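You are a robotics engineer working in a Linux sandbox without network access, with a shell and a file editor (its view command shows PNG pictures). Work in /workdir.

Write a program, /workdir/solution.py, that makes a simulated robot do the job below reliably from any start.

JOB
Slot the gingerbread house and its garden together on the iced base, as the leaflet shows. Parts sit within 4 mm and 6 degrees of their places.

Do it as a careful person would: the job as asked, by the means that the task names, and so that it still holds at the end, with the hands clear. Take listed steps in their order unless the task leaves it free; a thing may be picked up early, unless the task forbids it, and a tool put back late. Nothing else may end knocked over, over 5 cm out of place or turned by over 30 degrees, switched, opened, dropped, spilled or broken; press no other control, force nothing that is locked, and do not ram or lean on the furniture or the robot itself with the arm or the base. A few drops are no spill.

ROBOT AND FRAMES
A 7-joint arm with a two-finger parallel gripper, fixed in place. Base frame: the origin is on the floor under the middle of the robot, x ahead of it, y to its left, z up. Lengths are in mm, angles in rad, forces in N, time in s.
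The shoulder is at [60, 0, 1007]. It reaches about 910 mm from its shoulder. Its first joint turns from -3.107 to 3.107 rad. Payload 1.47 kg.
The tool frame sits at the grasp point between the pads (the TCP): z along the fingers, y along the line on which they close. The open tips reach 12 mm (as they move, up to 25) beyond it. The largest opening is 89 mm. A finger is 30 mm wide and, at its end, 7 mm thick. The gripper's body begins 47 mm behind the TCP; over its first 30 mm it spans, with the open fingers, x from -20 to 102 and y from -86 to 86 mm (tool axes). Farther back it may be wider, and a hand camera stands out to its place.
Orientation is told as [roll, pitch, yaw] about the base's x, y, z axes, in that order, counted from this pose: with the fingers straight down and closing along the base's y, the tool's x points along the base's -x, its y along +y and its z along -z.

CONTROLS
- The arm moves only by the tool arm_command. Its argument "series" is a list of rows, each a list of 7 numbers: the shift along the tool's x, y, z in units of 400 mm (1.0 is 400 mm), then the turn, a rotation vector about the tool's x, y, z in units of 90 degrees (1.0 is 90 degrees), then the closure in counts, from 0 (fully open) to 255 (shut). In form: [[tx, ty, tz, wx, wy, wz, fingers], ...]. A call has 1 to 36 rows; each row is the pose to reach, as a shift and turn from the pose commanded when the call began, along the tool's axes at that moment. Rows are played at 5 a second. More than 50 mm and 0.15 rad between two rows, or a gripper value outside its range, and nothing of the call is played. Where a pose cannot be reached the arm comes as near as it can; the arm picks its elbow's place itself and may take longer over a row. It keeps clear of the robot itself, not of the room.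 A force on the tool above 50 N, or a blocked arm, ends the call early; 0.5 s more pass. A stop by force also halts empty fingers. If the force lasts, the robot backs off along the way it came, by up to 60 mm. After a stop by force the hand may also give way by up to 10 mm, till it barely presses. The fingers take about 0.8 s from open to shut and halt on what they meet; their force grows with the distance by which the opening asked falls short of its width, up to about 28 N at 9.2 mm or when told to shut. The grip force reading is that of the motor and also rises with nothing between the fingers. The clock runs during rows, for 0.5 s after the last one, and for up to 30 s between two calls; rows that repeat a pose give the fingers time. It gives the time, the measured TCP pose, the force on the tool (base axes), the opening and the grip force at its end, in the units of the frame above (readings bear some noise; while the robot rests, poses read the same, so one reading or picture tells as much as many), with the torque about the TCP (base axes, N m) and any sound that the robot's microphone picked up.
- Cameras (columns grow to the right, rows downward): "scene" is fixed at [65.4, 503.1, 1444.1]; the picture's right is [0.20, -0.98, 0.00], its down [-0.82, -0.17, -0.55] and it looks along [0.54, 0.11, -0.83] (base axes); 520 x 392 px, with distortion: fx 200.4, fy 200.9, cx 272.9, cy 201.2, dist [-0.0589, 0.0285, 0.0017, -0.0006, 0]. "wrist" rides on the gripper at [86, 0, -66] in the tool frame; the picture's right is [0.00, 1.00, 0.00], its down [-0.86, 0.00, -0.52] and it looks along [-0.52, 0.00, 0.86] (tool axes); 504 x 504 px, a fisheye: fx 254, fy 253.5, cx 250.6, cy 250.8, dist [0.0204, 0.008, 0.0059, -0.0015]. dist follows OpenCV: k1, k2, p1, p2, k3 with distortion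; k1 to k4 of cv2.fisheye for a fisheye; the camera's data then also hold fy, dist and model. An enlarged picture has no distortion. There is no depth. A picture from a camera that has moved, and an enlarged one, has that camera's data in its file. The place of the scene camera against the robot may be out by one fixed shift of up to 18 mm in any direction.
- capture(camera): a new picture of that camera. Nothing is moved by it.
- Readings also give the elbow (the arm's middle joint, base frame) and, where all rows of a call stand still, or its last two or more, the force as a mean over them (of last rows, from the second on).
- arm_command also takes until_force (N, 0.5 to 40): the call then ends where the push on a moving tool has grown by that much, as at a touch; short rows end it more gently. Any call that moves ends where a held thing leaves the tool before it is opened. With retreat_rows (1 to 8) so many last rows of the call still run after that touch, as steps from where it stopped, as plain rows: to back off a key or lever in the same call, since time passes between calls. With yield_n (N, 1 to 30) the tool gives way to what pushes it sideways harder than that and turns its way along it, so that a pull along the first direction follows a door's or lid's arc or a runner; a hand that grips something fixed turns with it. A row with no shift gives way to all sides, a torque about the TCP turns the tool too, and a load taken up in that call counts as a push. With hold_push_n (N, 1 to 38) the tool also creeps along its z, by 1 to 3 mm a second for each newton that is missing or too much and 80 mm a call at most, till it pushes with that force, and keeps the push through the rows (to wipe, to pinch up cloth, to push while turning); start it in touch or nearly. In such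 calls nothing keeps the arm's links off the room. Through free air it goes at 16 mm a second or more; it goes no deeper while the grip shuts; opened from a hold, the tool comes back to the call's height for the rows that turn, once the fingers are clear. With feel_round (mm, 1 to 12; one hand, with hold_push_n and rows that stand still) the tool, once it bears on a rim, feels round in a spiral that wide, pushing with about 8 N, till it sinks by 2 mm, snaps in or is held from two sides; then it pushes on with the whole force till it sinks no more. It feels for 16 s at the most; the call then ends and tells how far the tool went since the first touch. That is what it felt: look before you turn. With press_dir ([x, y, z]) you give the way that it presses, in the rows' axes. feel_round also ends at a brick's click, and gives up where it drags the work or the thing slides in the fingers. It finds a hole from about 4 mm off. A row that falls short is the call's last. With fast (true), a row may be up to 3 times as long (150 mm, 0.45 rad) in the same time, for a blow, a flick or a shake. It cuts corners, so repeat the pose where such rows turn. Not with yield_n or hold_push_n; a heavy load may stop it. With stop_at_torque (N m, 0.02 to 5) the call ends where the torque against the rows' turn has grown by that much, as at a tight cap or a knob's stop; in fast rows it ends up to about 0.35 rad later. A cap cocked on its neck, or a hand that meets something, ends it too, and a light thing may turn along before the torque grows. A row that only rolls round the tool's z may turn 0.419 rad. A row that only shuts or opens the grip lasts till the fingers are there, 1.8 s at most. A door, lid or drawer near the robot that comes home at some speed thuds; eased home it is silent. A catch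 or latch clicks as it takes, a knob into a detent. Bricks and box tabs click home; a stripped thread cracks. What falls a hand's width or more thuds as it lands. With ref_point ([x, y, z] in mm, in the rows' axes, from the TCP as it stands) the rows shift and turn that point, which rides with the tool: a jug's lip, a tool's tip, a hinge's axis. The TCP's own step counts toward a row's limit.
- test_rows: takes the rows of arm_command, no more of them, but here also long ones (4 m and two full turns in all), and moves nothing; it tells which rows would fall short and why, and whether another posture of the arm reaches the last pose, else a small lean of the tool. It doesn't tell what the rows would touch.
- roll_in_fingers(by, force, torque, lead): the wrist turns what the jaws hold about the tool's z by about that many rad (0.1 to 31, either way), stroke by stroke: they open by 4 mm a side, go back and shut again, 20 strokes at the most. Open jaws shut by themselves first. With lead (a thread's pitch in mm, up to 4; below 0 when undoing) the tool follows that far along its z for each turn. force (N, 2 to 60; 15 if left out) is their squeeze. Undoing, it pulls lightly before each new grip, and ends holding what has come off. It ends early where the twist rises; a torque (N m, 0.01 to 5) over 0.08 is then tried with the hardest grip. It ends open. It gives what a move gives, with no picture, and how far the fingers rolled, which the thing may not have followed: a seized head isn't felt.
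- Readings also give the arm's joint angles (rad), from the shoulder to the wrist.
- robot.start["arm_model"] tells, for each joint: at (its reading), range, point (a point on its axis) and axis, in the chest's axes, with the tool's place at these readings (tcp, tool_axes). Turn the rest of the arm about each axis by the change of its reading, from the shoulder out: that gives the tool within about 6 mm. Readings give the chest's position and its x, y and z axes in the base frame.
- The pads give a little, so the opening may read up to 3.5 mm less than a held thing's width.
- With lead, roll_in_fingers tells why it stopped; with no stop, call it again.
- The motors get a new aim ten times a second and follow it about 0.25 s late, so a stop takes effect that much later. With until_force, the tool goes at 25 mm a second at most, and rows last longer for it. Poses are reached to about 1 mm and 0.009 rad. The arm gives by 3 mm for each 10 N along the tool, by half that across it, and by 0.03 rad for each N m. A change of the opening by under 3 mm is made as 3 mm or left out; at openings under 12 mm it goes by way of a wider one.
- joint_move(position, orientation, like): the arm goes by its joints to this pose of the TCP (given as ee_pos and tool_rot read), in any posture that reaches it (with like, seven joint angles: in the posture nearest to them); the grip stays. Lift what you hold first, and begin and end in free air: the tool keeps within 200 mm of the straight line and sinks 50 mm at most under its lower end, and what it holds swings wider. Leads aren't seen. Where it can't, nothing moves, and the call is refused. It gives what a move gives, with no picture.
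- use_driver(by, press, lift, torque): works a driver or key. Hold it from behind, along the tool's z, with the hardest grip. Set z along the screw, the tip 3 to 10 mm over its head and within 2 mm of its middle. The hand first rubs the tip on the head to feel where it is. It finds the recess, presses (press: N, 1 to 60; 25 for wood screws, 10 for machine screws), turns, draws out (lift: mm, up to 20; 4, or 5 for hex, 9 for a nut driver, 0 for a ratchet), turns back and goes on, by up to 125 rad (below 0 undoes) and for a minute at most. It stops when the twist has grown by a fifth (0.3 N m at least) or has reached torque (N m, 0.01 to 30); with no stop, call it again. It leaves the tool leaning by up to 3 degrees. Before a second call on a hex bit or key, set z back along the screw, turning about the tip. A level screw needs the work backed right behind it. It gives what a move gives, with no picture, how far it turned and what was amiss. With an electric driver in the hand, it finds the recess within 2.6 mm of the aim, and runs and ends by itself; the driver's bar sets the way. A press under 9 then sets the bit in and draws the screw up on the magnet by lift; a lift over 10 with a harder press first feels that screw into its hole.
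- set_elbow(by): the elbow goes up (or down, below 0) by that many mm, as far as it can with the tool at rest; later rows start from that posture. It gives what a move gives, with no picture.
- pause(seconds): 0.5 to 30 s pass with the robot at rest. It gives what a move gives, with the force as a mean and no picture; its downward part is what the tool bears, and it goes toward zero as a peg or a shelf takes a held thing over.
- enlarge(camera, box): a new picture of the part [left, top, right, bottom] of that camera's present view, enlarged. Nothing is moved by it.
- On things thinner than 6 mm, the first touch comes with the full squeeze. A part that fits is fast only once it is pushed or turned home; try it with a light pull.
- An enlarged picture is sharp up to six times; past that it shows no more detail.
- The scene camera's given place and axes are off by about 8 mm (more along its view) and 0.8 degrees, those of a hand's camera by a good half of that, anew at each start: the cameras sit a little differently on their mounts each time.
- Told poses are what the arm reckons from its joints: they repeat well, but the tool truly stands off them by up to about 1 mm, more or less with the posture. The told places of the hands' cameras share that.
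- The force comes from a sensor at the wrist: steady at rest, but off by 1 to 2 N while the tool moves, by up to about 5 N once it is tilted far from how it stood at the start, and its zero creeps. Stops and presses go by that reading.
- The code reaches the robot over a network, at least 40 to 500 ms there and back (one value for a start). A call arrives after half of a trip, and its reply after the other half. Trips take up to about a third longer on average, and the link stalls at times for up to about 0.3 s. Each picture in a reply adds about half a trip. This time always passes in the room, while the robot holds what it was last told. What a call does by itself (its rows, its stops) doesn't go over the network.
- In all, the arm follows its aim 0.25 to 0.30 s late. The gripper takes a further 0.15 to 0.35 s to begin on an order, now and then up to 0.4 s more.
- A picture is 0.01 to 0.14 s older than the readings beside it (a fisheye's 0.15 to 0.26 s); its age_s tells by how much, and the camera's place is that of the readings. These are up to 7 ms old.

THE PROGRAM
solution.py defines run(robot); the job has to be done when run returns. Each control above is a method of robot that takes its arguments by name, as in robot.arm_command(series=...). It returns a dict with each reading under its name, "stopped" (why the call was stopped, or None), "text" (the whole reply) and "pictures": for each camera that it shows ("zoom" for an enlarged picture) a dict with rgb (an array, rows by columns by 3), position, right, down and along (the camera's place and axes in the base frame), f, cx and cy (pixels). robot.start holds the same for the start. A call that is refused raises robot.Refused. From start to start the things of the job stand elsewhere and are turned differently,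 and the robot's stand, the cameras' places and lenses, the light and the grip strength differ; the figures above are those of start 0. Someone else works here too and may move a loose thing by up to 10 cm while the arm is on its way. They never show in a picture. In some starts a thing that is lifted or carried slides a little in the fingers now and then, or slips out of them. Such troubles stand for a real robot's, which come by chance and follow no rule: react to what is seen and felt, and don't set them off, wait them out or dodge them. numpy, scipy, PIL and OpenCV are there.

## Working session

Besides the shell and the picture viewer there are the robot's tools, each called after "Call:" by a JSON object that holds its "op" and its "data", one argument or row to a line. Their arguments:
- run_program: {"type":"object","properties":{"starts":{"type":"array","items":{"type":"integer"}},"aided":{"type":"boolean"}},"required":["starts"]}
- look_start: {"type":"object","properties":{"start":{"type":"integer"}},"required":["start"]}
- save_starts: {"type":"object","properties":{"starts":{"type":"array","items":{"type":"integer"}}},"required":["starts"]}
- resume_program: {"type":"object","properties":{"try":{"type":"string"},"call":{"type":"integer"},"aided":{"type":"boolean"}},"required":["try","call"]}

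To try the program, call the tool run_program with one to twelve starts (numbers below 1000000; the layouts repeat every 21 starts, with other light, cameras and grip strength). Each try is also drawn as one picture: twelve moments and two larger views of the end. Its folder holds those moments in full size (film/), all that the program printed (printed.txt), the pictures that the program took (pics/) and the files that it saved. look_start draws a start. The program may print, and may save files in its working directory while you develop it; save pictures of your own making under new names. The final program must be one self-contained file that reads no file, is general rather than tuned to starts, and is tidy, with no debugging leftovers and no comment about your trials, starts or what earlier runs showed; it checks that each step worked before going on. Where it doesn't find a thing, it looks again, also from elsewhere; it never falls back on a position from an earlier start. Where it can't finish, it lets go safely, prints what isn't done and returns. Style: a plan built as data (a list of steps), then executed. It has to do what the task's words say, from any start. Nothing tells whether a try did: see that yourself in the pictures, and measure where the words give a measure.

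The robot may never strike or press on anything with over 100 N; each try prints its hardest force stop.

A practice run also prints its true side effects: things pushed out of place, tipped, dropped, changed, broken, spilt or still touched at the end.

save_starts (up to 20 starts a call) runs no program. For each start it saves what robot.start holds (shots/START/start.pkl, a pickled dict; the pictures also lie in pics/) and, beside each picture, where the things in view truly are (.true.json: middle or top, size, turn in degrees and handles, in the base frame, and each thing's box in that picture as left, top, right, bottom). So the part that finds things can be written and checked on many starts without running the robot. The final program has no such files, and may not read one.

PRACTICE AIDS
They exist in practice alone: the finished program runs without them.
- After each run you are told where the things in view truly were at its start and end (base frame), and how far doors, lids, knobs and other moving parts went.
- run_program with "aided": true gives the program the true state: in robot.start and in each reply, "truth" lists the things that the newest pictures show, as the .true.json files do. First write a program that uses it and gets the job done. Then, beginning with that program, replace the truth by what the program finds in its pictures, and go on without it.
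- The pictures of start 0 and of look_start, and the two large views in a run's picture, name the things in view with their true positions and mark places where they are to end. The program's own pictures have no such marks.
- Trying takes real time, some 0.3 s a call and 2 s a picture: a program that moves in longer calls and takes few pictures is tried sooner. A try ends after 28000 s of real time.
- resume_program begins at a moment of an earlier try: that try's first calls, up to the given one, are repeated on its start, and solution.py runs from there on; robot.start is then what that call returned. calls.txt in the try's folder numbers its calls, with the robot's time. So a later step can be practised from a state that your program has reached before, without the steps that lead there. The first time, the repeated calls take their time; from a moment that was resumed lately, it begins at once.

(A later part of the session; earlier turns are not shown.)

```bash
cd /workdir; cat src/30_views.py src/40_fit.py
```

```text
# ---------------------------------------------------------------------------------------------
# Pictures
# ---------------------------------------------------------------------------------------------

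def likeness(colour, pixels):
    """How much white-balanced pixels, with white near 1, look like one of the kit's colours."""
    top, bottom = pixels.max(-1), pixels.min(-1)
    red, green, blue = np.moveaxis(pixels, -1, 0)
    hue = np.arctan2(np.sqrt(3) * (green - blue), 2 * red - green - blue) / DEG
    strength = (top - bottom) / (top + 0.05)

    def tinted(low, high, least, soft=5):
        return ramp(hue, low - soft, low) * ramp(-hue, -high - soft, -high) * ramp(strength, 0.6 * least, least)

    if colour == BROWN:
        return tinted(13, 36, 0.33)
    if colour == ORANGE:
        return tinted(20, 45, 0.5)
    if colour == RED:
        return tinted(-14, 6, 0.4)
    if colour == LIGHT_GREEN:
        return tinted(72, 108, 0.35, 8)
    if colour == DARK_GREEN:
        return tinted(120, 160, 0.45, 8)
    if colour == MINT:
        return tinted(115, 165, 0.13, 12) * ramp(-strength, -0.55, -0.42) * ramp(top, 0.2, 0.35)
    if colour == CHOCOLATE:
        return ramp(-top, -0.5, -0.35)
    return ramp(-strength, -0.2, -0.1) * ramp(top, 0.35, 0.55)


class Camera(Frame):
    """Where a camera sits, and the gains that take out its colour cast."""

    def __init__(self, local):
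        super().__init__(local)
        self.gains = np.ones(3)


def told_pose(picture):
    axes = np.c_[picture["right"], picture["down"], picture["along"]]
    return pose(Rotation.from_matrix(axes).as_matrix(), picture["position"])


class View:
    """A picture, with the camera that took it, what carried that camera, and the hand as it was."""

    def __init__(self, picture, camera, carrier, hand_body):
        self.picture, self.camera, self.carrier, self.hand = picture, camera, carrier, hand_body
        self.height, self.width = picture["rgb"].shape[:2]
        self.focus = np.array([picture["f"], picture.get("fy", picture["f"])])
        self.middle = np.array([picture["cx"], picture["cy"]])
        self.balance()

    def balance(self):
        pixels = self.picture["rgb"] * self.camera.gains
        self.pixels = (pixels / max(np.percentile(pixels.min(-1), 85), 110)).astype(np.float32)

    @property
    def pose(self):
        return self.carrier.pose @ self.camera.local

    def project(self, points):
        x, y, z = np.moveaxis(carry(inverse(self.pose), points), -1, 0)
        model, k = self.picture.get("model"), self.picture.get("dist")
        if model == "fisheye":
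            radius = np.hypot(x, y) + 1e-9
            angle = np.arctan2(radius, z)
            bent = angle * np.polyval([k[3], k[2], k[1], k[0], 1], np.minimum(angle, 1.5) ** 2) / radius
            a, b = x * bent, y * bent
        else:
            a, b = x / np.maximum(z, 1e-3), y / np.maximum(z, 1e-3)
        if model == "radial":
            square = np.minimum(a * a + b * b, 9)
            bent = np.maximum(np.polyval([k[4], k[1], k[0], 1], square), 0.8)
            a, b = (a * bent + 2 * k[2] * a * b + k[3] * (square + 2 * a * a),
                    b * bent + 2 * k[3] * a * b + k[2] * (square + 2 * b * b))
        return np.stack([a, b], -1) * self.focus + self.middle

    def shows(self, places, border=2.0):
        inside = ((places > border) & (places < np.array([self.width, self.height]) - 1 - border)).all(-1)
        if self.picture.get("model") == "fisheye":
            inside &= np.linalg.norm(places - self.middle, axis=-1) < 275
        return inside

    def sample(self, places, image=None):
        places = np.clip(places, -10, 1000).astype(np.float32)
        return cv2.remap(self.pixels if image is None else image, places[..., 0], places[..., 1],
                         cv2.INTER_LINEAR, borderMode=cv2.BORDER_REPLICATE)

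    def cover(self, bodies, margin=0.0):
        """The pixels that the bodies may cover."""
        mask = np.zeros((self.height, self.width), np.uint8)
        eye = inverse(self.pose)
        for body in bodies:
            for solid in body.shape.solids:
                points = carry(body.pose, solid.edges.points)
                seen = carry(eye, points)
                points = points[unit(seen)[:, 2] > 0.15]
                if len(points) > 2:
                    hull = cv2.convexHull(np.clip(self.project(points), -5000, 5000).astype(np.int32))
                    width = np.clip(2 * margin * self.focus[0] / np.linalg.norm(seen, axis=1).mean(), 1, 80)
                    cv2.fillConvexPoly(mask, hull, 1)
                    cv2.polylines(mask, [hull], True, 1, int(width))
        return mask

    def trace(self, points, bodies):
        """How far the rays to the points go, and the colour of what they meet."""
        origin = self.pose[:3, 3]
        rays = unit(points - origin)
        depth, colour = np.full(len(rays), np.inf), np.full(len(rays), -1)
        for body in list(bodies) + [self.hand]:
            T = body.pose
            for solid in body.shape.solids:
                hit = solid.hit(carry(inverse(T), origin), rays @ T[:3, :3], 1.5 if body is self.hand else 0)
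                colour[hit < depth] = solid.colour
                depth = np.minimum(depth, hit)
        return depth, colour


# ---------------------------------------------------------------------------------------------
# Measuring poses by fitting outlines to pictures
# ---------------------------------------------------------------------------------------------

def freedom(shifts, degrees):
    """How far a frame may be off, along and about its own axes."""
    return np.r_[np.broadcast_to(shifts, 3), np.broadcast_to(degrees, 3) * DEG] + 1e-6


class Outline:
    """The part of a body's outline that a view should show, and where the picture has it."""

    def __init__(self, view, body, scenery):
        self.view, self.body = view, body
        T, edges, eye = body.pose, body.shape.edges, view.pose[:3, 3]
        rays = unit(edges.points - carry(inverse(T), eye))
        left, right = (edges.left * rays).sum(1), (edges.right * rays).sum(1)
        across = np.cross(edges.tangents, rays)
        keep = (left * right < 0) & (np.linalg.norm(across, axis=1) > 0.25) & (edges.colours != PLAIN)
        keep &= view.shows(view.project(carry(T, edges.points)), 6)
        outward = unit(across * np.sign((across * (edges.left + edges.right)).sum(1))[:, None])[keep]
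        points, colours = edges.points[keep], edges.colours[keep]
        distance = np.linalg.norm(carry(T, points) - eye, axis=1)
        depth, behind = view.trace(carry(T, points + 0.8 * outward), scenery)
        clear = (depth > distance - 1) & ((behind != colours) | (colours == WHITE))
        depth, _ = view.trace(carry(T, points - 0.8 * outward), [b for b in scenery if b is not body])
        clear &= depth > distance - 1
        self.points, self.outward, self.colours = points[clear], outward[clear], colours[clear]
        self.tangents = edges.tangents[keep][clear]
        self.places = self.normals = self.scales = self.weights = None

    def search(self, reach):
        """Looks for each edge point in the picture, up to reach mm to either side."""
        view, T = self.view, self.body.pose
        places = view.project(carry(T, self.points))
        along = unit(view.project(carry(T, self.points + 0.1 * self.tangents)) - places)
        normals = along[:, ::-1] * (1, -1)
        scales = ((view.project(carry(T, self.points + 0.1 * self.outward)) - places) * normals).sum(1) / 0.1
        normals, scales = normals * np.sign(scales)[:, None], np.abs(scales)
        span = np.clip(reach * scales, 1.5, 70)
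        offsets = np.arange(-np.ceil(span.max()) - 6, np.ceil(span.max()) + 6.1, 0.5)
        line = places[:, None] + offsets[:, None] * normals[:, None]
        profile = sum(view.sample(line + k * along[:, None]) for k in (-1, 0, 1)) / 3
        slope = np.linalg.norm(gaussian_filter1d(profile, 1.6, axis=1, order=1), axis=2)
        like = np.zeros(slope.shape)
        for colour in np.unique(self.colours):
            like[self.colours == colour] = likeness(colour, profile[self.colours == colour])
        brightness = profile.min(2)
        inner = np.where((offsets < 0) & (offsets > -span[:, None] - 6), brightness, 0).max(1, keepdims=True)
        like *= np.where(self.colours[:, None] == WHITE, ramp(brightness / (inner + 0.01), 0.65, 0.85), 1)
        like = uniform_filter1d(like, 4, axis=1)
        peak = (slope >= np.roll(slope, 1, 1)) & (slope > np.roll(slope, -1, 1))
        border = np.maximum(np.roll(like, 5, 1) * (1 - np.roll(like, -6, 1)), self.body.shape.gloss)
        score = peak * ramp(slope, 0.008, 0.05) * border
        score *= (np.abs(offsets) <= span[:, None]) * view.shows(line, 3)
        best = np.argmax(score * (1 - 0.6 * (offsets / span[:, None]) ** 2), 1).clip(1, len(offsets) - 2)
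        rows = np.arange(len(best))
        before, at, after = (slope[rows, best + k] for k in (-1, 0, 1))
        found = offsets[best] + 0.25 * np.clip((before - after) / (before - 2 * at + after - 1e-9), -1, 1)
        self.places, self.normals, self.scales = places + found[:, None] * normals, normals, scales + 1e-6
        self.weights = ramp(score[rows, best], 0.08, 0.5)

    def misses(self):
        """By how many pixels each edge point misses, and how that changes as the point shifts."""
        points = carry(self.body.pose, self.points)
        places = self.view.project(points + np.r_[np.zeros((1, 3)), 0.01 * np.eye(3)][:, None])
        offsets = ((places - self.places) * self.normals).sum(2)
        return points, offsets[0], (offsets[1:] - offsets[0]).T / 0.01

    def matched(self):
        return self.weights * (np.abs(self.misses()[1]) < 0.6 + 0.45 * self.scales)


class Fit:
    """Moves the free frames till the bodies' outlines lie on the edges in the views.

    An edge has no say in a shift that hardly moves it, such as a shift along a plate seen edge on.
    """

    FAINT = 0.12

    def __init__(self, views, bodies, free, scenery, reach, priors=None):
        self.free, self.before = free, {frame: frame.local for frame in free}
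        self.priors = self.before | (priors or {})
        self.outlines, self.information = [], None
        reaches = [reach * 0.55 ** k for k in range(8) if reach * 0.55 ** k > 0.8] + [0.7, 0.7]
        for k, reach in enumerate(reaches):
            if k % 2 == 0:
                outlines = [Outline(view, body, scenery) for view in views for body in bodies]
                self.outlines = [outline for outline in outlines if len(outline.points) > 3]
            for outline in self.outlines:
                outline.search(reach)
            for tolerance in (0.6, 0.3, 0.2, 0.15):
                self.improve(reach * tolerance)

    def improve(self, tolerance):
        frames = list(self.free)
        stiffness = np.concatenate([self.free[frame] ** -2 for frame in frames])
        information = np.diag(stiffness)
        pull = stiffness * np.concatenate([between(self.priors[frame], frame.local) for frame in frames])
        for outline in self.outlines:
            points, misses, slopes = outline.misses()
            rates = np.zeros((len(points), len(frames), 6))
            for k, frame in enumerate(frames):
                view = outline.view
                sign = outline.body.rides_on(frame) - (view.carrier.rides_on(frame) or frame is view.camera)
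                if sign:
                    T = view.pose if frame is view.camera else frame.pose
                    own = slopes @ T[:3, :3]
                    own *= np.abs(unit(own)) > self.FAINT
                    rates[:, k] = sign * np.c_[own, np.cross(carry(inverse(T), points), own)]
            rates = rates.reshape(len(points), -1)
            weights = outline.weights / (1 + (misses / (0.3 + tolerance * outline.scales)) ** 2) ** 2
            weights = weights / (0.7 + 0.2 * outline.scales) ** 2
            information += rates.T @ (weights[:, None] * rates)
            pull += rates.T @ (weights * misses)
        for frame, step in zip(frames, np.linalg.solve(information, -pull).reshape(-1, 6)):
            frame.local = frame.local @ twist(step)
        self.information = information

    def undo(self):
        for frame, local in self.before.items():
            frame.local = local

    def support(self, body, view=None):
        """How many of the body's edge points were found in their place, and what share that is."""
        matches = [outline.matched() for outline in self.outlines
                   if outline.body is body and view in (None, outline.view)]
        matches = np.concatenate(matches + [[0]])
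        return matches.sum(), matches.mean()

    def finds(self, body):
        found, share = self.support(body)
        return found >= 15 and share >= 0.4

    def spread(self, frame):
        """How far off the frame may still be."""
        k = 6 * list(self.free).index(frame)
        return np.sqrt(np.diag(np.linalg.inv(self.information))[k:k + 6])
```

```bash
cd /workdir; cat src/45_search.py src/50_arm.py
```

```text
# ---------------------------------------------------------------------------------------------
# Finding things from afar by their colours
# ---------------------------------------------------------------------------------------------

TABLE_HEIGHT = 740.0
CELL = 4.0
MAP = np.stack(np.meshgrid(np.arange(-350, 1150, CELL), np.arange(-900, 1100, CELL), indexing="ij"), -1)


def plane(height):
    return np.concatenate([MAP, np.full(MAP.shape[:2] + (1,), height)], -1)


def marks(colour, weight, points, height=0.0, frame=np.eye(4)):
    """Points of a thing, counted from the table, that should show a colour (or not, by the weight)."""
    points = np.array(points, float)
    if points.shape[1] == 2:
        points = np.c_[points, np.zeros(len(points))]
    return [(colour, weight / len(points), point) for point in carry(shift(z=height) @ frame, points)]


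def both_sides(points):
    return list(points) + [(-point[0], *point[1:]) for point in points if point[0]]


BASE_BLANKS = both_sides([(0, 40), (20, 25), (20, 55), (80, 20), (80, 70), (115, 15), (65, -30), (65, -60),
                          (20, -80), (0, 97), (120, -68)]) + [(112, 70)]
BASE_MARKS = (marks(INK, 1.6, both_sides([(45, y) for y in (-8, 20, 40, 60, 88)] + [(0, 0), (25, 0), (0, 80), (25, 80)]
                                         + [(x, -94) for x in (52, 78, 104)] + [(102, -35), (92, -35), (102, -45)]
                                         + [(0, -32 - 21 * k) for k in range(4)]) + [(-112, 70)], BOARD)
              + marks(INK, -1.6, BASE_BLANKS, BOARD) + marks(WHITE, 0.3, BASE_BLANKS, BOARD))
RACK_MARKS = (marks(BROWN, 0.3, both_sides([(x, y, 60) for x in (40, 66, 92) for y in (0, -60)]), 0)
              + marks(BROWN, 0.15, both_sides([(x, -180, 35) for x in (45, 66, 87)]))
              + marks(DARK_GREEN, 0.3, [(x + dx, -120, 35) for x in (-100, -34) for dx in (-10, 10)])
              + marks(LIGHT_GREEN, 0.3, [(x + dx, -120, 35) for x in (100, 34) for dx in (-10, 10)])
              + marks(WHITE, 0.1, both_sides([(0, -180), (60, -240), (115, -240), (120, -200)]), BOARD))
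TRAY_MARKS = (marks(MINT, 0.6, both_sides([(125, y) for y in (70, 0, -80, -150, -205)] + [(0, 70), (0, 0), (60, -205)]),
                    BOARD)
              + marks(MINT, -0.6, both_sides([(150, y) for y in (60, -70, -200)] + [(90, 98), (90, -234)]), BOARD)
              + marks(MINT, -0.4, both_sides(list(product((30, 98), (-48, 0, 48)))), BOARD)
              + marks(BROWN, 0.4, both_sides(list(product((64,), (-54, -24, 24, 54)))), BOARD + THICK))
LEAFLET_BLANKS = [(-100, 65), (-95, 35), (25, 65), (55, 45), (185, 50), (185, 20), (175, 285), (-165, 248), (190, 240),
                  (125, 235), (-105, 145), (-50, 145), (30, 20)]
LEAFLET_MARKS = (marks(INK, 1.6, [(x, 287) for x in range(-185, 100, 40)]
                       + [(-78, 232), (0, 228), (83, 232), (181, 205), (-152, 145), (-78, 112), (7, 145), (88, 145),
                          (173, 150), (-155, 55), (-30, 68), (-35, 55), (108, 62), (132, 62)], frame=LEANING)
                 + marks(INK, -1.6, LEAFLET_BLANKS, frame=LEANING) + marks(WHITE, 0.3, LEAFLET_BLANKS, frame=LEANING))


def colour_map(view, colour, height, ink_width):
    """How much each cell of a level plane shows a colour, and whether it is in view."""
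    places = view.project(plane(height))
    pixels = view.sample(places)
    if colour == INK:
        brightness = pixels.min(-1)
        paper = cv2.morphologyEx(brightness, cv2.MORPH_CLOSE, np.ones((int(ink_width / CELL),) * 2))
        like = (1 - brightness / (paper + 0.02)) * ramp(paper, 0.35, 0.55)
    else:
        like = likeness(colour, pixels)
    seen = view.shows(places) & (view.sample(places, view.cover([view.hand], 2)) == 0)
    return np.float32([like * seen, seen])


def vote(views, pattern, table, ink_width=24.0, blur=3.0):
    """The spot on the table where a pattern of marks fits the views best, and how well."""
    maps, rim, best = {}, 85, (-np.inf, None)
    for colour, z in {(colour, round(point[2] / 10) * 10) for colour, _, point in pattern}:
        like, seen = sum(colour_map(view, colour, table + z, ink_width) for view in views)
        maps[colour, z] = np.pad(cv2.GaussianBlur(like / np.maximum(seen, 1), None, blur / CELL), rim)
    rows, columns = MAP.shape[:2]
    for yaw in np.arange(0, 360, 3) * DEG:
        score = np.zeros((rows, columns), np.float32)
        cells = np.round(carry(turn(Z, yaw), [point for _, _, point in pattern])[:, :2] / CELL).astype(int) + rim
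        for (colour, weight, point), (i, j) in zip(pattern, cells):
            score += np.float32(weight) * maps[colour, round(point[2] / 10) * 10][i:i + rows, j:j + columns]
        if score.max() > best[0]:
            best = score.max(), spot(*MAP[np.unravel_index(score.argmax(), score.shape)], table, yaw)
    return best


def corners_and_curves(view, hidden, height):
    """How much each cell of a level plane shows edges that run in several directions, and whether it is in view."""
    places = view.project(plane(height))
    seen = cv2.erode(np.uint8(view.shows(places, 8) & (view.sample(places, hidden) == 0)), np.ones((3, 3)))
    slopes = np.array(np.gradient(np.log(view.sample(places) + 0.15), axis=(0, 1)))
    along, across = slopes * (seen / np.maximum(np.sqrt((slopes ** 2).sum((0, 3))) / 0.35, 1))[..., None]
    a, b, c, seen = (cv2.GaussianBlur(np.float32(image), None, 14 / CELL) for image in
                     ((along * along).sum(2), (along * across).sum(2), (across * across).sum(2), seen))
    return np.array([np.sqrt(np.maximum((a + c) / 2 - np.hypot((a - c) / 2, b), 0)), seen])


class Sheet:
    """The part of a view round a point, as seen square on, in which a shape's outline is sought."""

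    SPAN, SIZE = 46, 82

    def __init__(self, view, shape, near):
        sight = unit(near - view.pose[:3, 3])
        right = unit(np.cross(sight, view.pose[:3, 1]))
        self.view, self.shape, self.cell = view, shape, max(shape.radius, 42) / 30
        self.frame = pose(np.c_[right, np.cross(sight, right), sight], near)
        steps = np.arange(-self.SIZE, self.SIZE + 1) * self.cell
        places = view.project(carry(self.frame, np.stack(np.meshgrid(steps, steps, [0], indexing="ij"), -1)[:, :, 0]))
        seen = view.shows(places, 4) & (view.sample(places, view.cover([view.hand], 2)) == 0)
        pixels = view.sample(places, cv2.GaussianBlur(view.pixels, None, 1.5))
        self.colours = {colour: np.float32(likeness(colour, pixels) * seen) for colour in set(shape.edges.colours)}
        slopes = np.array(np.gradient(np.log(pixels + 0.1), axis=(0, 1)))
        strength, self.borders = np.sqrt((slopes ** 2).sum((0, 3))) + 1e-6, []
        for direction in circle(1, count=16)[:8]:
            square = np.linalg.norm(np.tensordot(direction, slopes, 1), axis=2) / strength
            border = np.float32(ramp(strength, 0.03, 0.3) * square ** 6 * seen)
            self.borders.append(border - cv2.blur(border, (9, 9)))

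    def scores(self, T):
        """How well the shape, turned as T, matches with its middle at each cell."""
        edges, R = self.shape.edges, self.frame[:3, :3].T @ T[:3, :3]
        across = np.cross(edges.tangents, R[2])
        rim = np.flatnonzero(((edges.left @ R[2]) * (edges.right @ R[2]) < 0) & (np.linalg.norm(across, axis=1) > 0.25))
        rim = rim[np.linspace(0, len(rim) - 1, 70).astype(int)]
        outward = unit(across[rim] * np.sign((across * (edges.left + edges.right))[rim].sum(1))[:, None])
        rays = (edges.points[rim] + 0.8 * outward)[:, None] - np.arange(3, 50, 4)[:, None] * R[2]
        shown = self.shape.distance(rays, 1).min(1) > 0
        rim, outward = rim[shown], (outward[shown] @ R.T)[:, :2]
        points = ((edges.points[rim] - self.shape.centre) @ R.T)[:, :2] / self.cell + self.SIZE - self.SPAN
        sectors, width = np.round(bearing(outward.T) / np.pi * 8).astype(int) % 8, 2 * self.SPAN + 1
        score = np.zeros((width, width), np.float32)
        for (i, j), (k, m), sector, colour in zip(np.round(points).astype(int), np.round(points - 1.5 * outward).astype(int),
                                                  sectors, edges.colours[rim]):
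            score += (0.3 + self.borders[sector][i:i + width, j:j + width]) * (
                0.3 + self.colours[colour][k:k + width, m:m + width])
        return score / (len(rim) + 5)

    def cells(self, points):
        """The cells at which the points are seen, and whether they lie on the sheet."""
        eye, points = (carry(inverse(self.frame), p) for p in (self.view.pose[:3, 3], points))
        cells = np.round(points[:, :2] * (eye[2] / (eye[2] - points[:, 2:])) / self.cell).astype(int)
        return tuple(cells.clip(-self.SPAN, self.SPAN).T + self.SPAN), (np.abs(cells) <= self.SPAN).all(1)


def likely_poses(views, shape, turns, near, floor, rises, count):
    """The poses of a shape near a point, at some rises over the floor, that best match the views."""
    sheets, found = [Sheet(view, shape, near) for view in views], []
    steps = np.arange(-Sheet.SPAN, Sheet.SPAN + 1) * sheets[0].cell
    grid = np.stack(np.meshgrid(near[0] + steps, near[1] + steps, floor + np.array(rises)), -1).reshape(-1, 3)
    for T in turns:
        middles, score = grid - Z * carry(T, shape.points - shape.centre)[:, 2].min(), 0
        for sheet in sheets:
            cells, inside = sheet.cells(middles)
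            score += sheet.scores(T)[cells] * inside
        found.append((score.max(), pose(T[:3, :3], middles[score.argmax()]) @ shift(*-shape.centre)))
    best = []
    for _, T in sorted(found, key=lambda pair: -pair[0]):
        outline = carry(T, shape.points[::10])
        if all(shape.distance(carry(inverse(other), outline), 10).max() > 0.15 * shape.radius for other in best):
            best.append(T)
            if len(best) == count:
                break
    return best


def grey_gains(pixels):
    """The gains that make the bright, pale ones among these pixels grey."""
    pixels = pixels.reshape(-1, 3).astype(float)
    pale = pixels[(pixels.max(1) < 250) & (np.ptp(pixels, axis=1) < 0.3 * pixels.max(1))]
    if len(pale) < 20:
        return np.ones(3)
    bright = pale[pale.sum(1) >= np.percentile(pale.sum(1), 70)]
    colour = np.median(bright / bright.mean(1, keepdims=True), axis=0)
    return colour.mean() / colour


# ---------------------------------------------------------------------------------------------
# The arm
# ---------------------------------------------------------------------------------------------

FINGERS_DOWN = pose(np.diag([-1.0, 1.0, -1.0]))


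class Trouble(Exception):
    """A step didn't go as planned."""


class Kinematics:
    """Forward and inverse kinematics, for many postures at once."""

    def __init__(self, start):
        model = start["arm_model"]
        chest = pose(np.array(start["chest axes"]).T, start["chest position"])
        self.zero = np.array(model["at"])
        self.low, self.high = np.array(model["range"]).T + [[0.15], [-0.15]]
        self.low[0], self.high[0] = -2.3, 2.3
        self.points = carry(chest, model["point"])
        self.axes = unit(np.array(model["axis"]) @ chest[:3, :3].T)
        self.tool = pose(Rotation.from_matrix(chest[:3, :3] @ np.array(model["tool_axes"]).T).as_matrix(),
                         carry(chest, model["tcp"]))

    def forward(self, joints):
        turns = Rotation.from_rotvec((self.axes * (joints - self.zero)[..., None]).reshape(-1, 3))
        turns = turns.as_matrix().reshape(-1, 7, 3, 3)
        R, t = np.tile(np.eye(3), (len(joints), 1, 1)), np.zeros((len(joints), 3))
        points, axes = [], []
        for k in range(7):
            points.append(R @ self.points[k] + t)
            axes.append(R @ self.axes[k])
            R = R @ turns[:, k]
            t = points[-1] - R @ self.points[k]
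        return R @ self.tool[:3, 3] + t, R @ self.tool[:3, :3], np.stack(points, 1), np.stack(axes, 1)

    def solve(self, poses, joints):
        """Postures for the poses, found from the given ones, and by how much each misses."""
        for k in range(30):
            tcp, axes_of_tool, points, axes = self.forward(joints)
            turns = Rotation.from_matrix(poses[:, :3, :3] @ axes_of_tool.transpose(0, 2, 1)).as_rotvec()
            error = np.concatenate([poses[:, :3, 3] - tcp, 200 * turns], 1)
            miss = np.linalg.norm(error, axis=1)
            loose = ((joints > self.low) & (joints < self.high)) | (k % 4 == 0)
            J = np.concatenate([np.cross(axes, tcp[:, None] - points), 200 * axes], 2)
            J *= (loose * (1, 1, 0.3, 1, 1, 1, 1))[..., None]
            damped = J.transpose(0, 2, 1) @ J + (20 + 5 * miss)[:, None, None] * np.eye(6)
            step = (J @ np.linalg.solve(damped, error[..., None]))[..., 0] * (1, 1, 0.3, 1, 1, 1, 1)
            step *= np.minimum(1, 0.6 / (np.abs(step).max(1, keepdims=True) + 1e-9))
            joints = np.clip(joints + step, self.low, self.high)
        return joints, miss

    def outward(self, point):
        return unit((point - self.points[1]) * (1, 1, 0))

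    def swivel(self, joints):
        """How far the elbow is swung away from its highest place."""
        shoulder, elbow, wrist = self.forward(joints[None])[2][0, 1::2]
        upright, arm = (unit(np.cross(wrist - shoulder, v)) for v in (Z, elbow - shoulder))
        return np.arccos(np.clip(upright @ arm, -1, 1))

    def stretch(self, poses):
        """How far the wrist has to be from the shoulder, at least, for each pose."""
        wrist = carry(inverse(self.tool), self.points[5])
        shoulder = ((self.points[1] - poses[..., :3, 3])[..., None, :] @ poses[..., :3, :3])[..., 0, :]
        return np.hypot(np.linalg.norm(shoulder[..., :2], axis=-1) - np.hypot(*wrist[:2]), shoulder[..., 2] - wrist[2])

    def strain(self, poses):
        """What it costs to reach that far: infinite where out of reach."""
        stretch = self.stretch(poses)
        return np.where(stretch < 642, 4 * ramp(stretch, 610, 645) ** 2, np.inf)

    def postures(self, poses):
        """The elbow-up posture for each pose, and how awkward it is: infinite where out of reach."""
        poses = np.reshape(poses, (-1, 4, 4))
        seeds = np.tile([0, 0.3, 0, 1.6, 0, 1.2, 0], (len(poses), 3, 1))
        seeds[..., 0] = bearing(self.outward(poses[:, :3, 3]).T)[:, None]
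        seeds[..., 6] = (-2.1, 0, 2.1)
        joints, miss = self.solve(poses.repeat(3, 0), seeds.reshape(-1, 7))
        awkward = (2 * ramp(np.abs(joints[:, 6]), 2.5, 2.9) + 3 * ramp(-joints[:, 5], -0.6, -0.2)
                   + 2 * ramp(np.abs(joints[:, 4]), 1.0, 2.0) + joints[:, 2] ** 2)
        awkward = np.where(miss < 2, awkward, np.inf).reshape(-1, 3) + self.strain(poses)[:, None]
        return joints.reshape(-1, 3, 7)[np.arange(len(poses)), awkward.argmin(1)], awkward.min(1)


def tool_turn(yaw, lean=0.0, towards=0.0):
    """The tool with its camera side to the bearing yaw and its fingers leaning towards another."""
    return turn((np.sin(towards), -np.cos(towards), 0), lean) @ turn(Z, yaw + np.pi) @ FINGERS_DOWN


def yaw_and_lean(T):
    """Splits the tool's turn into a yaw and a lean that follows it, as a rotation vector."""
    lean = unit(np.cross(-Z, T[:3, 2])) * np.arccos(np.clip(-T[2, 2], -1, 1))
    return bearing((turn(lean, -1) @ T)[:3, 0]), lean


def steps_through(poses, step, swing):
    """The poses after the first, filled in and thinned out to even steps of at most that size."""
    moves = np.array([between(A, B) for A, B in zip(poses, poses[1:])])
    sizes = np.maximum(np.linalg.norm(moves[:, :3], axis=1) / step, np.linalg.norm(moves[:, 3:], axis=1) / swing)
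    ends = np.cumsum(sizes + 1e-9)
    steps = []
    for along in np.linspace(0, ends[-1], int(np.ceil(ends[-1])) + 1)[1:]:
        k = min(np.searchsorted(ends, along), len(ends) - 1)
        steps.append(poses[k] @ twist(moves[k] * (1 - (ends[k] - along) / (sizes[k] + 1e-9))))
    return steps


class Arm:
    """Commands the robot and keeps its latest readings.

    Rows count from the pose last commanded, about which the readings scatter. That pose, the aim,
    is reckoned from the rows sent and from the mean of the readings since the last long move. The
    hand camera's pictures tell the tool's pose a little differently, and all poses go by them.
    """

    def __init__(self, robot):
        self.robot, self.kinematics, self.tool = robot, Kinematics(robot.start), Frame(np.eye(4))
        self.offset = np.eye(4)
        self.take(robot.start)
        self.closure = self.counts(self.opening)

    @property
    def pose(self):
        return self.tool.local

    def take(self, reply, aim=None):
        angles, position = reply["tool_rot"], reply["ee_pos"]
        self.reading = pose(Rotation.from_euler("xyz", angles).as_matrix(), position) @ FINGERS_DOWN
        self.tool.local = self.reading @ self.offset
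        self.wrench = np.array([reply["ft_force"], 1000 * np.array(reply["ft_torque"])])
        self.joints, self.opening = np.array(reply["joint angles"]), reply["gripper_width"]
        self.stopped, self.holds = reply.get("stopped"), reply["grip_force"] > 1 and self.opening > 3
        if aim is None or self.stopped or apart(aim, self.aim)[0] > 20 or apart(aim, self.pose)[0] > 2:
            self.aim, self.readings = self.pose, 1
        else:
            self.readings = min(self.readings + 1, 4)
            self.aim = aim @ twist(between(aim, self.pose) / self.readings)

    def sighted(self, T):
        """Takes up the tool's pose as a picture tells it."""
        offset = inverse(self.reading) @ T
        self.aim, self.offset, self.tool.local = self.aim @ inverse(self.offset) @ offset, offset, T

    @staticmethod
    def counts(opening):
        return int(np.interp(opening, [0, 22.4, 30, 47.3, 88.8], [255, 190, 170, 120, 0]))

    def send(self, poses, **options):
        """One call with a row for each pose. Tells whether nothing stopped it."""
        scale = np.r_[[400] * 3, [np.pi / 2] * 3]
        rows = [(between(self.aim, T) / scale).tolist() + [self.closure] for T in poses]
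        self.take(self.robot.arm_command(series=rows, **options), poses[-1])
        return not self.stopped

    def follow(self, poses, step=36.0, swing=0.12, **options):
        """Goes through the poses and comes to rest. Tells whether it got to the last one."""
        poses = list(poses)
        while poses:
            poses = steps_through([self.aim] + poses, step, swing)
            far = [apart(self.aim, T)[1] > 2.6 or apart(self.aim, T)[0] > 395 for T in poses[:34]] + [True]
            rows, poses = poses[:far.index(True)], poses[far.index(True):]
            if not self.send(rows + rows[-1:] * (0 if poses else 2), **options):
                return False
            if apart(self.pose, rows[-1])[0] > 8:
                return False
        return True

    def settle(self, T, away):
        """Goes to a pose close by. The arm ignores tiny steps, so it comes to it from a little way off."""
        aside = shift(*(2.5 * away)) @ T @ turn(T[:3, :3].T @ away, 1.25 * DEG)
        return self.send(steps_through([self.aim, aside], 8, 0.05) + [aside, T, T, T])

    def fingers(self, opening):
        self.closure = self.counts(opening)
        aim, readings = self.aim, self.readings
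        if self.send([aim]):
            self.aim, self.readings = aim, readings

    def raise_elbow(self):
        try:
            self.take(self.robot.set_elbow(by=300))
        except self.robot.Refused:
            pass

    def jump(self, T, joints):
        """Goes to the pose by the joints. Tells whether it got there."""
        angles = Rotation.from_matrix((T @ FINGERS_DOWN)[:3, :3]).as_euler("xyz")
        try:
            self.take(self.robot.joint_move(position=T[:3, 3].tolist(), orientation=angles.tolist(),
                                            like=joints.tolist()))
        except self.robot.Refused:
            return False
        return apart(self.pose, T)[0] < 5

    def sweep(self, start, goal, windings):
        """Poses round the robot from the start to the goal, with whole turns added to the tool's yaw."""
        centre = self.kinematics.points[1] * (1, 1, 0)
        ends = []
        for T in (start, goal):
            x, y, z = T[:3, 3] - centre
            yaw, lean = yaw_and_lean(T)
            ends.append([np.hypot(x, y), np.arctan2(y, x), z, yaw, *lean])
        ends[1][3] = ends[0][3] + wrap(ends[1][3] - ends[0][3]) + 2 * np.pi * windings
        return [spot(*(centre + (radius * np.cos(angle), radius * np.sin(angle), z))) @ turn(lean, 1) @ tool_turn(yaw)
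                for radius, angle, z, yaw, *lean in np.linspace(*ends, 25)]

    def windings(self, goal, joints):
        """The whole turns to add to the tool's yaw, so that the wrist ends as in that posture."""
        tcp, axes, _, _ = self.kinematics.forward(np.linspace(self.joints, joints, 30))
        yaws = np.unwrap([yaw_and_lean(pose(R, p))[0] for R, p in zip(axes, tcp)])
        return round((yaws[-1] - yaws[0] - wrap(yaw_and_lean(goal)[0] - yaw_and_lean(self.pose)[0])) / (2 * np.pi))
```

```bash
cd /workdir; cat src/60_plan.py src/65_grips.py src/75_insert.py
```

```text
# ---------------------------------------------------------------------------------------------
# The plan
# ---------------------------------------------------------------------------------------------

# A pinch: the point between the pads, the line on which they close, the width, and what it costs.
Pinch = namedtuple("Pinch", "point axis width cost")
Step = namedtuple("Step", "kind label place entry board stock")

AS_IS = (np.eye(4),)
EITHER_WAY = (np.eye(4), turn(Z, np.pi))
FIRMLY = 8.0


class Kind:
    """What is alike in the parts of one kind.

    squeeze: how far past its width the fingers are told to close, for gingerbread dents
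    window: by how much it may miss its place, along its x and y, and still go in
    slack, wobble: how far it can shift, and turn about its axes, where it stands in stock
    sway: by how many degrees it may be tilted when it hasn't gone in right
    """

    def __init__(self, shape, symmetries, pinches, squeeze=4.6, window=(0.8, 0.5), slack=2, wobble=(4, 0.05, 2), sway=4):
        self.shape, self.symmetries, self.pinches = shape, symmetries, pinches
        self.squeeze, self.window = squeeze, np.array(window)
        self.play, self.misfit = freedom((slack, slack, 0.05), wobble), freedom(2, (sway, sway, 4))


class Place(Frame):
    """Where a part stands, and how far over that it first meets what takes it."""

    def __init__(self, T, board, entry):
        self.put(T, board)
        self.entry = entry


class Part(Body):
    """A part of the kit, with the step that puts it in its place."""

    def __init__(self, step, local, parent=None):
        super().__init__(step.label, step.kind.shape, local, parent)
        self.kind, self.step = step.kind, step

    def error(self, base):
        """How far the part's middle is from its place, and by what angle it is turned from it."""
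        middle = shift(*self.shape.centre)
        return min((apart(base.pose @ self.step.place @ T @ middle, self.pose @ middle) for T in self.kind.symmetries),
                   key=lambda error: error[1])


class Hold(Frame):
    """Where a part is pinched: y across the pads, and z towards what is up at the part's goal."""

    def __init__(self, tool, part, transfer, origin, goal):
        up = unit((transfer.goal @ transfer.grip)[2, :3] * (1, 0, 1))
        super().__init__(pose(np.c_[np.cross(Y, up), Y, up], Z * (fingertip(transfer.width) - 10)), tool)
        self.first, self.width, self.flat = self.local, transfer.width, transfer.width < THICK + 3
        self.origin, self.goal = origin, goal
        part.local, part.parent = inverse(transfer.grip @ self.local), self

    def play(self, slid):
        """How far the part may be off in the fingers. The pads keep a flat one parallel."""
        aside = 0.15 if self.flat else 2
        return freedom((1.5, 0.4, 4 if slid else 0.02), (aside, 2 if slid or not self.flat else 0.02, aside))

    def likeliest(self):
        return self.first @ twist(between(self.first, self.local) * ((1, 0, 1, 0, 1, 0) if self.flat else 1))


def by_faces(shape, width=THICK, pitch=5):
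    """Pinches across the faces of a flat part."""
    points = np.array(list(product(np.arange(-60, 61, pitch), [0], np.arange(2, 108, 3))), float)
    return [Pinch(point, Y, width, 0) for point in points[shape.distance(points, 9) < 8]]


def round_about(heights, width, angles=range(0, 180, 15), cost=0):
    """Pinches across the z axis of a round part."""
    return [Pinch(Z * z, turn(Z, angle * DEG)[:3, 0], width, cost) for z in heights for angle in angles]


WALLS = Kind(WALL, EITHER_WAY, by_faces(WALL))
DOORS = Kind(DOOR, EITHER_WAY, by_faces(DOOR), FIRMLY)
GABLES = Kind(GABLE, EITHER_WAY, by_faces(GABLE))
SNOWMEN = Kind(SNOWMAN, AS_IS, round_about([38], 22.6, range(-30, 31, 15)) + round_about([16.5], 30), FIRMLY,
               window=(0.65, 0.65), wobble=0.3)
ROOFS = Kind(ROOF, EITHER_WAY, round_about([13], 18, [0]), 2.4, window=(2, 0.8), wobble=(0.05, 0.05, 4))
CHIMNEYS = Kind(CHIMNEY, EITHER_WAY, round_about([30], 31.2, [0]) + round_about([30], 27.2, [90]), 3,
                window=(2, 2), wobble=(0.05, 0.05, 4), sway=0.3)
DARK_TREES = Kind(DARK_TREE, EITHER_WAY, by_faces(DARK_TREE))
LIGHT_TREES = Kind(LIGHT_TREE, EITHER_WAY, by_faces(LIGHT_TREE))
CANES = Kind(CANE, AS_IS, by_faces(CANE, 8), FIRMLY, window=(0.45, 0.45), slack=0.5, wobble=(1.5, 0.5, 10))
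FENCES = Kind(FENCE, EITHER_WAY, by_faces(FENCE))


def in_slot(x, y, degrees=0):
    return spot(x, y, -DEPTH, degrees * DEG)


def in_stock(x, y, lean=0):
    return shift(x, y, -STOCK_DEPTH) @ turn(Y, lean * DEG)


def on_slope(side):
    return shift(35.8 * side, 40, 70.8) @ turn(Y, SLOPE * side)


# The leaflet's steps. Places are in the base's frame, the entry is how far over its place a part
# first meets what takes it, and the stock is where the kit holds the part.
PLAN = [
    Step(WALLS, "left side wall", in_slot(-45, 40, 90), DEPTH, "rack", in_stock(66, -60)),
    Step(WALLS, "right side wall", in_slot(45, 40, 90), DEPTH, "rack", in_stock(-66, -60)),
    Step(DOORS, "door", in_slot(0, -12), DEPTH, "rack", in_stock(0, -235)),
    Step(GABLES, "back gable", in_slot(0, 80), 62, "rack", in_stock(66, 0)),
    Step(GABLES, "front gable", in_slot(0, 0), 62, "rack", in_stock(-66, 0)),
    Step(SNOWMEN, "snowman", in_slot(-112, 70), DEPTH, None, None),
    Step(ROOFS, "left roof panel", on_slope(-1), 11, "tray", shift(-64)),
    Step(ROOFS, "right roof panel", on_slope(1), 11, "tray", shift(64)),
    Step(CHIMNEYS, "chimney", shift(0, 40, 96.5), 6, "tray", shift(0, -177)),
    Step(DARK_TREES, "left dark tree half", in_slot(-102, -35), DEPTH, "rack", in_stock(-34, -120)),
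    Step(DARK_TREES, "right dark tree half", in_slot(102, -35), DEPTH, "rack", in_stock(-100, -120)),
    Step(LIGHT_TREES, "left light tree half", in_slot(-102, -35, 90), 66, "rack", in_stock(34, -120)),
    Step(LIGHT_TREES, "right light tree half", in_slot(102, -35, 90), 66, "rack", in_stock(100, -120)),
    Step(CANES, "left candy cane", in_slot(-34, -58, 180), DEPTH, "tray", in_stock(-95.7, -113, 2)),
    Step(CANES, "right candy cane", in_slot(34, -58), DEPTH, "tray", in_stock(-35.7, -113, 2)),
    Step(FENCES, "left fence", in_slot(-78, -94), DEPTH, "rack", in_stock(66, -180)),
    Step(FENCES, "right fence", in_slot(78, -94), DEPTH, "rack", in_stock(-66, -180)),
]


# ---------------------------------------------------------------------------------------------
# Choosing a grip
# ---------------------------------------------------------------------------------------------

# A transfer: the tool's pose on the part, the part's width there, and where the part is to go.
Transfer = namedtuple("Transfer", "grip width goal cost")

STANDOFF = 45.0


def gap_for(width):
    """The opening with which the fingers pass a part of that width."""
    return int(min(89, width + 10))


def grip_costs(shape, poses, width):
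    """How poorly the pads hold a shape from each of the tool's poses: infinite where they can't."""
    pads = np.array(list(product(np.arange(-13.5, 14, 3), (-0.5, 0.5), np.arange(-37, 0, 3))))
    points = pads * (1, width, 1) + Z * fingertip(width)
    touched = carry_many(poses, points)
    gaps = shape.distance(touched)
    touch = (gaps < 1.0) * ramp(-pads[:, 2], -1, 12)
    area = 9 * np.minimum(touch[:, pads[:, 1] < 0].sum(1), touch[:, pads[:, 1] > 0].sum(1))
    share = touch / (touch.sum(1, keepdims=True) + 1e-9)
    lever = np.abs((share * touched[..., 0]).sum(1) - shape.points[:, 0].mean())
    part = carry_many(np.linalg.inv(poses), shape.points[::8])
    unfit = (hand(gap_for(width))[1].distance(part).min(1) < 1) | (gaps.min(1) < -0.6) | (area < 12)
    return (2 * np.log(900 / np.clip(area, 1, 900)) + lever / 20 + np.abs(share @ points[:, 0]) / 15
            + 1.5 * ramp(-part[..., 0].mean(1), 0, 15) + np.where(unfit, np.inf, 0))


@lru_cache(maxsize=None)
def grips_of(kind):
    """Every way to hold a part: the tool's poses in the part's frame, the widths and the costs."""
    rolls, found = np.array([turn(Y, angle * DEG) for angle in range(0, 360, 10)]), []
    for point, axis, width, cost in kind.pinches:
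        bites = [(0, 12)] if width < 10 else list(product((-10, -5, 0, 5, 10), (2, 5, 8, 12, 16, 20)))
        across = unit(np.cross(axis, -Z if abs(axis[2]) < 0.9 else X))
        poses = np.concatenate([pose(np.c_[side * across, side * axis, np.cross(across, axis)], point) @ rolls
                                @ shift(-offset, 0, bite - fingertip(width)) for side in (1, -1) for offset, bite in bites])
        costs = cost + grip_costs(kind.shape, poses, width)
        found.append([column[costs < np.inf] for column in (poses, np.full(len(poses), float(width)), costs)])
    return [np.concatenate(column) for column in zip(*found)]


def lean_of(poses):
    return np.arccos(np.clip(-poses[..., 2, 2], -1, 1))


def leaning(poses):
    """What it costs to lean the hand so."""
    return np.where(lean_of(poses) < 66 * DEG, (lean_of(poses) / (32 * DEG)) ** 2, np.inf)


def crowding(room):
    """What it costs to pass things with so little room."""
    return np.where(room < 1.5, np.inf, 3 * ramp(-room, -6, -1.5) ** 2)


def stubbing(poses, opening, bodies):
    """Infinite where a fingertip would be in one of the bodies."""
    corners = np.array(list(product((-15, 0, 15), (-1, 1), (0, -10)))) * (1, opening / 2 + 4, 1)
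    tips = carry_many(poses, corners + Z * fingertip(opening))
    middle, stubbed = tips.mean((0, 1)), np.zeros(len(poses), bool)
    for body in bodies:
        if body.shape.distance(carry(inverse(body.pose), [middle]), 200)[0] < 200:
            stubbed |= body.shape.distance(carry(inverse(body.pose), tips), 1.5).min(1) < 1.5
    return np.where(stubbed, np.inf, 0)


def choose_transfer(kinematics, part, goals, entry, scenery):
    """The best grip that takes the part from where it is to one of the goals, or None."""
    grips, widths, own_costs = grips_of(part.kind)
    others, alone = [body for body in scenery if body is not part], [Body("", part.shape, np.eye(4))]
    best = Transfer(None, None, None, np.inf)
    for goal, width in product(goals, np.unique(widths)):
        opening = gap_for(width)
        fingers = hand(opening)[1]
        ends = (part.pose, goal)
        raised = (shift(z=25) @ part.pose, goal @ shift(z=entry + 8))
        quick = [lambda g: sum(leaning(T @ g) for T in ends),
                 lambda g: sum(np.maximum(kinematics.strain(T @ g), kinematics.strain(U @ g))
                               for T, U in zip(ends, raised)),
                 lambda g: stubbing(ends[0] @ g, opening, others),
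                 lambda g: stubbing(ends[1] @ g, opening, others)]
        thorough = [lambda g: crowding(3 * clearance(fingers, g, alone, 2))]
        thorough += [lambda g, T=T: crowding(clearance(fingers, T @ g, others, 6)) for T in ends]
        thorough += [lambda g, T=T: kinematics.postures(T @ g)[1] - kinematics.strain(T @ g) for T in ends]
        thorough += [lambda g, T=T, back=back: crowding(2 * clearance(fingers, T @ g @ shift(z=-back), others, 3))
                     for T in ends for back in (STANDOFF / 2, STANDOFF)]
        costs = own_costs.copy()

        def sift(rest, checks):
            for check in checks:
                if len(rest):
                    costs[rest] += check(grips[rest])
                    rest = rest[costs[rest] < best.cost]
            return rest[np.argsort(costs[rest])]

        hopeful = sift(np.flatnonzero(widths == width), quick)[:1500]
        for batch in np.array_split(hopeful, len(hopeful) // 25 + 1):
            for k in sift(batch[costs[batch] < best.cost], thorough)[:1]:
                best = Transfer(grips[k], width, goal, costs[k])
    return best if best.cost < np.inf else None


# ---------------------------------------------------------------------------------------------
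# Setting a part in by sight and touch
# ---------------------------------------------------------------------------------------------

class Guess:
    """The odds of where an opening truly is, counted from where it is seen to be."""

    CELL = 0.1
    GRID = np.stack(np.meshgrid(*[np.arange(-50, 51) * CELL] * 2, indexing="ij"), -1)

    def __init__(self, window, across):
        """The sight is surer across the pads than along them."""
        self.window = window
        distance = np.hypot(self.GRID @ across / 0.7, self.GRID @ (across[1], -across[0]) / 1.1)
        self.odds = (1 + distance ** 2 / 4) ** -3

    def best(self):
        chance = uniform_filter(self.odds, 2 * np.round(self.window / self.CELL) + 1, mode="constant")
        chance = gaussian_filter(chance, 0.3 / self.CELL, mode="constant")
        return self.GRID[np.unravel_index(chance.argmax(), chance.shape)]

    def rule_out(self, offset, widening, far_end, push):
        """Takes in that the part met something at the offset.

        far_end holds the log odds that its +x end did, and push is the sideways force on it.
        """
        miss = offset - self.GRID
        along, across = np.moveaxis(expit((self.window + widening - np.abs(miss)) / 0.15), -1, 0)
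        self.odds *= 0.02 + 0.5 * (1 - across) + across * (1 - along) * expit(far_end * np.sign(miss[..., 0]))
        self.odds *= expit(-2 * ramp(np.linalg.norm(push), 1, 2) * (miss @ unit(push)))
        self.odds /= self.odds.sum()


class Insertion:
    """Brings the held part over a place, lines it up by sight and lowers it by touch.

    Levels are heights over the place. The last rim that the part has to pass is sharp, so there it
    goes down step by step: at rest the wrist feels a touch too light to turn the part in the fingers.
    """

    TOUCH, PRESS, STEP, SEATED, TRIES = 1.3, 3.0, 1.2, 4.0, 20

    def __init__(self, scene, part, place):
        self.scene, self.arm, self.part, self.hold, self.place = scene, scene.mover.arm, part, part.parent, place
        self.rim = DEPTH if place.entry > 2 * DEPTH else place.entry

    def over(self, level, offset=(0, 0)):
        return self.place.pose @ shift(*offset, level) @ inverse(self.part.pose) @ self.arm.pose

    def error(self):
        return between(self.place.pose, self.part.pose)

    def level(self):
        return self.error()[2]

    def look(self, least_slip=None):
        if not self.arm.holds:
            raise Trouble(f"the {self.part.name} slipped out")
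        if self.place.parent and not self.scene.measure_held(self.part, self.place, least_slip):
            raise Trouble(f"the {self.place.parent.name} isn't where it was")

    def line_up(self, level, offset):
        for _ in range(3):
            if np.linalg.norm(self.error()[3:]) > 0.3 * DEG:
                self.arm.settle(self.over(level, offset), self.place.pose[:3, 2])

    def lower(self, level, offset, step):
        way = [self.over(self.level() - 1, offset), self.over(level, offset)]
        return self.arm.follow(way, step=step, until_force=self.PRESS)

    def load(self, rest):
        """The force and the torque on the tool since it read so, in the place's axes."""
        return (self.arm.wrench - rest) @ self.place.pose[:3, :3]

    def probe(self, offset):
        """Lowers the part at the offset till it meets something. Returns the load then."""
        arm, rest = self.arm, self.arm.wrench
        if self.level() > self.rim + 9:
            if self.level() > self.place.entry > self.rim:
                self.line_up(self.place.entry + 5, offset)
            if not self.lower(self.rim + 5, offset, 1.8):
                return self.load(rest)
            self.look()
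        self.line_up(self.rim + 4.5, offset)
        rest = arm.wrench
        for level in self.rim + self.STEP * np.arange(2, -4, -1):
            if not arm.send([self.over(level, offset)] * 3) or self.load(rest)[0, 2] > self.TOUCH:
                return self.load(rest)
        self.lower(-2.5, offset, 0.9)
        return self.load(rest)

    def far_end(self, force, torque):
        """The log odds that the foot of the part was met at its +x end, and not at the other."""
        points, goal = self.part.shape.points, self.place.pose
        half = points[points[:, 2] < 1, 0].max() * (self.rim == DEPTH)
        x, _, z = carry(inverse(goal), self.arm.pose[:3, 3]) - self.error()[:3]
        spot_x = x + (-z * force[0] - torque[1]) / max(force[2], self.TOUCH)
        return np.clip(2 * half * spot_x / 30 ** 2, -2.5, 2.5)

    def run(self):
        arm, entry = self.arm, self.place.entry
        self.scene.mover.travel(self.over(entry + 18))
        self.look(4)
        if apart(arm.pose, self.over(entry + 14))[0] > 6:
            arm.follow([self.over(entry + 16)], step=4)
        guess = Guess(self.part.kind.window, unit(self.hold.pose[:3, 1] @ self.place.pose[:3, :2]))
        for attempt in range(self.TRIES):
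            offset = guess.best()
            force, torque = self.probe(offset)
            level = self.level()
            if level < self.SEATED and arm.holds:
                return
            guess.rule_out(self.error()[:2], 1.2 * (level > self.rim + 6), self.far_end(force, torque), force[:2])
            if self.rim + 2 < level < self.rim + 6:
                self.hold.local = self.hold.local @ shift(z=self.rim - level)
            arm.follow([self.over(max(self.level(), self.rim) + 4.5, offset)], step=2)
            self.look(3 if attempt % 2 else None)
        raise Trouble(f"the {self.part.name} won't go in")
```

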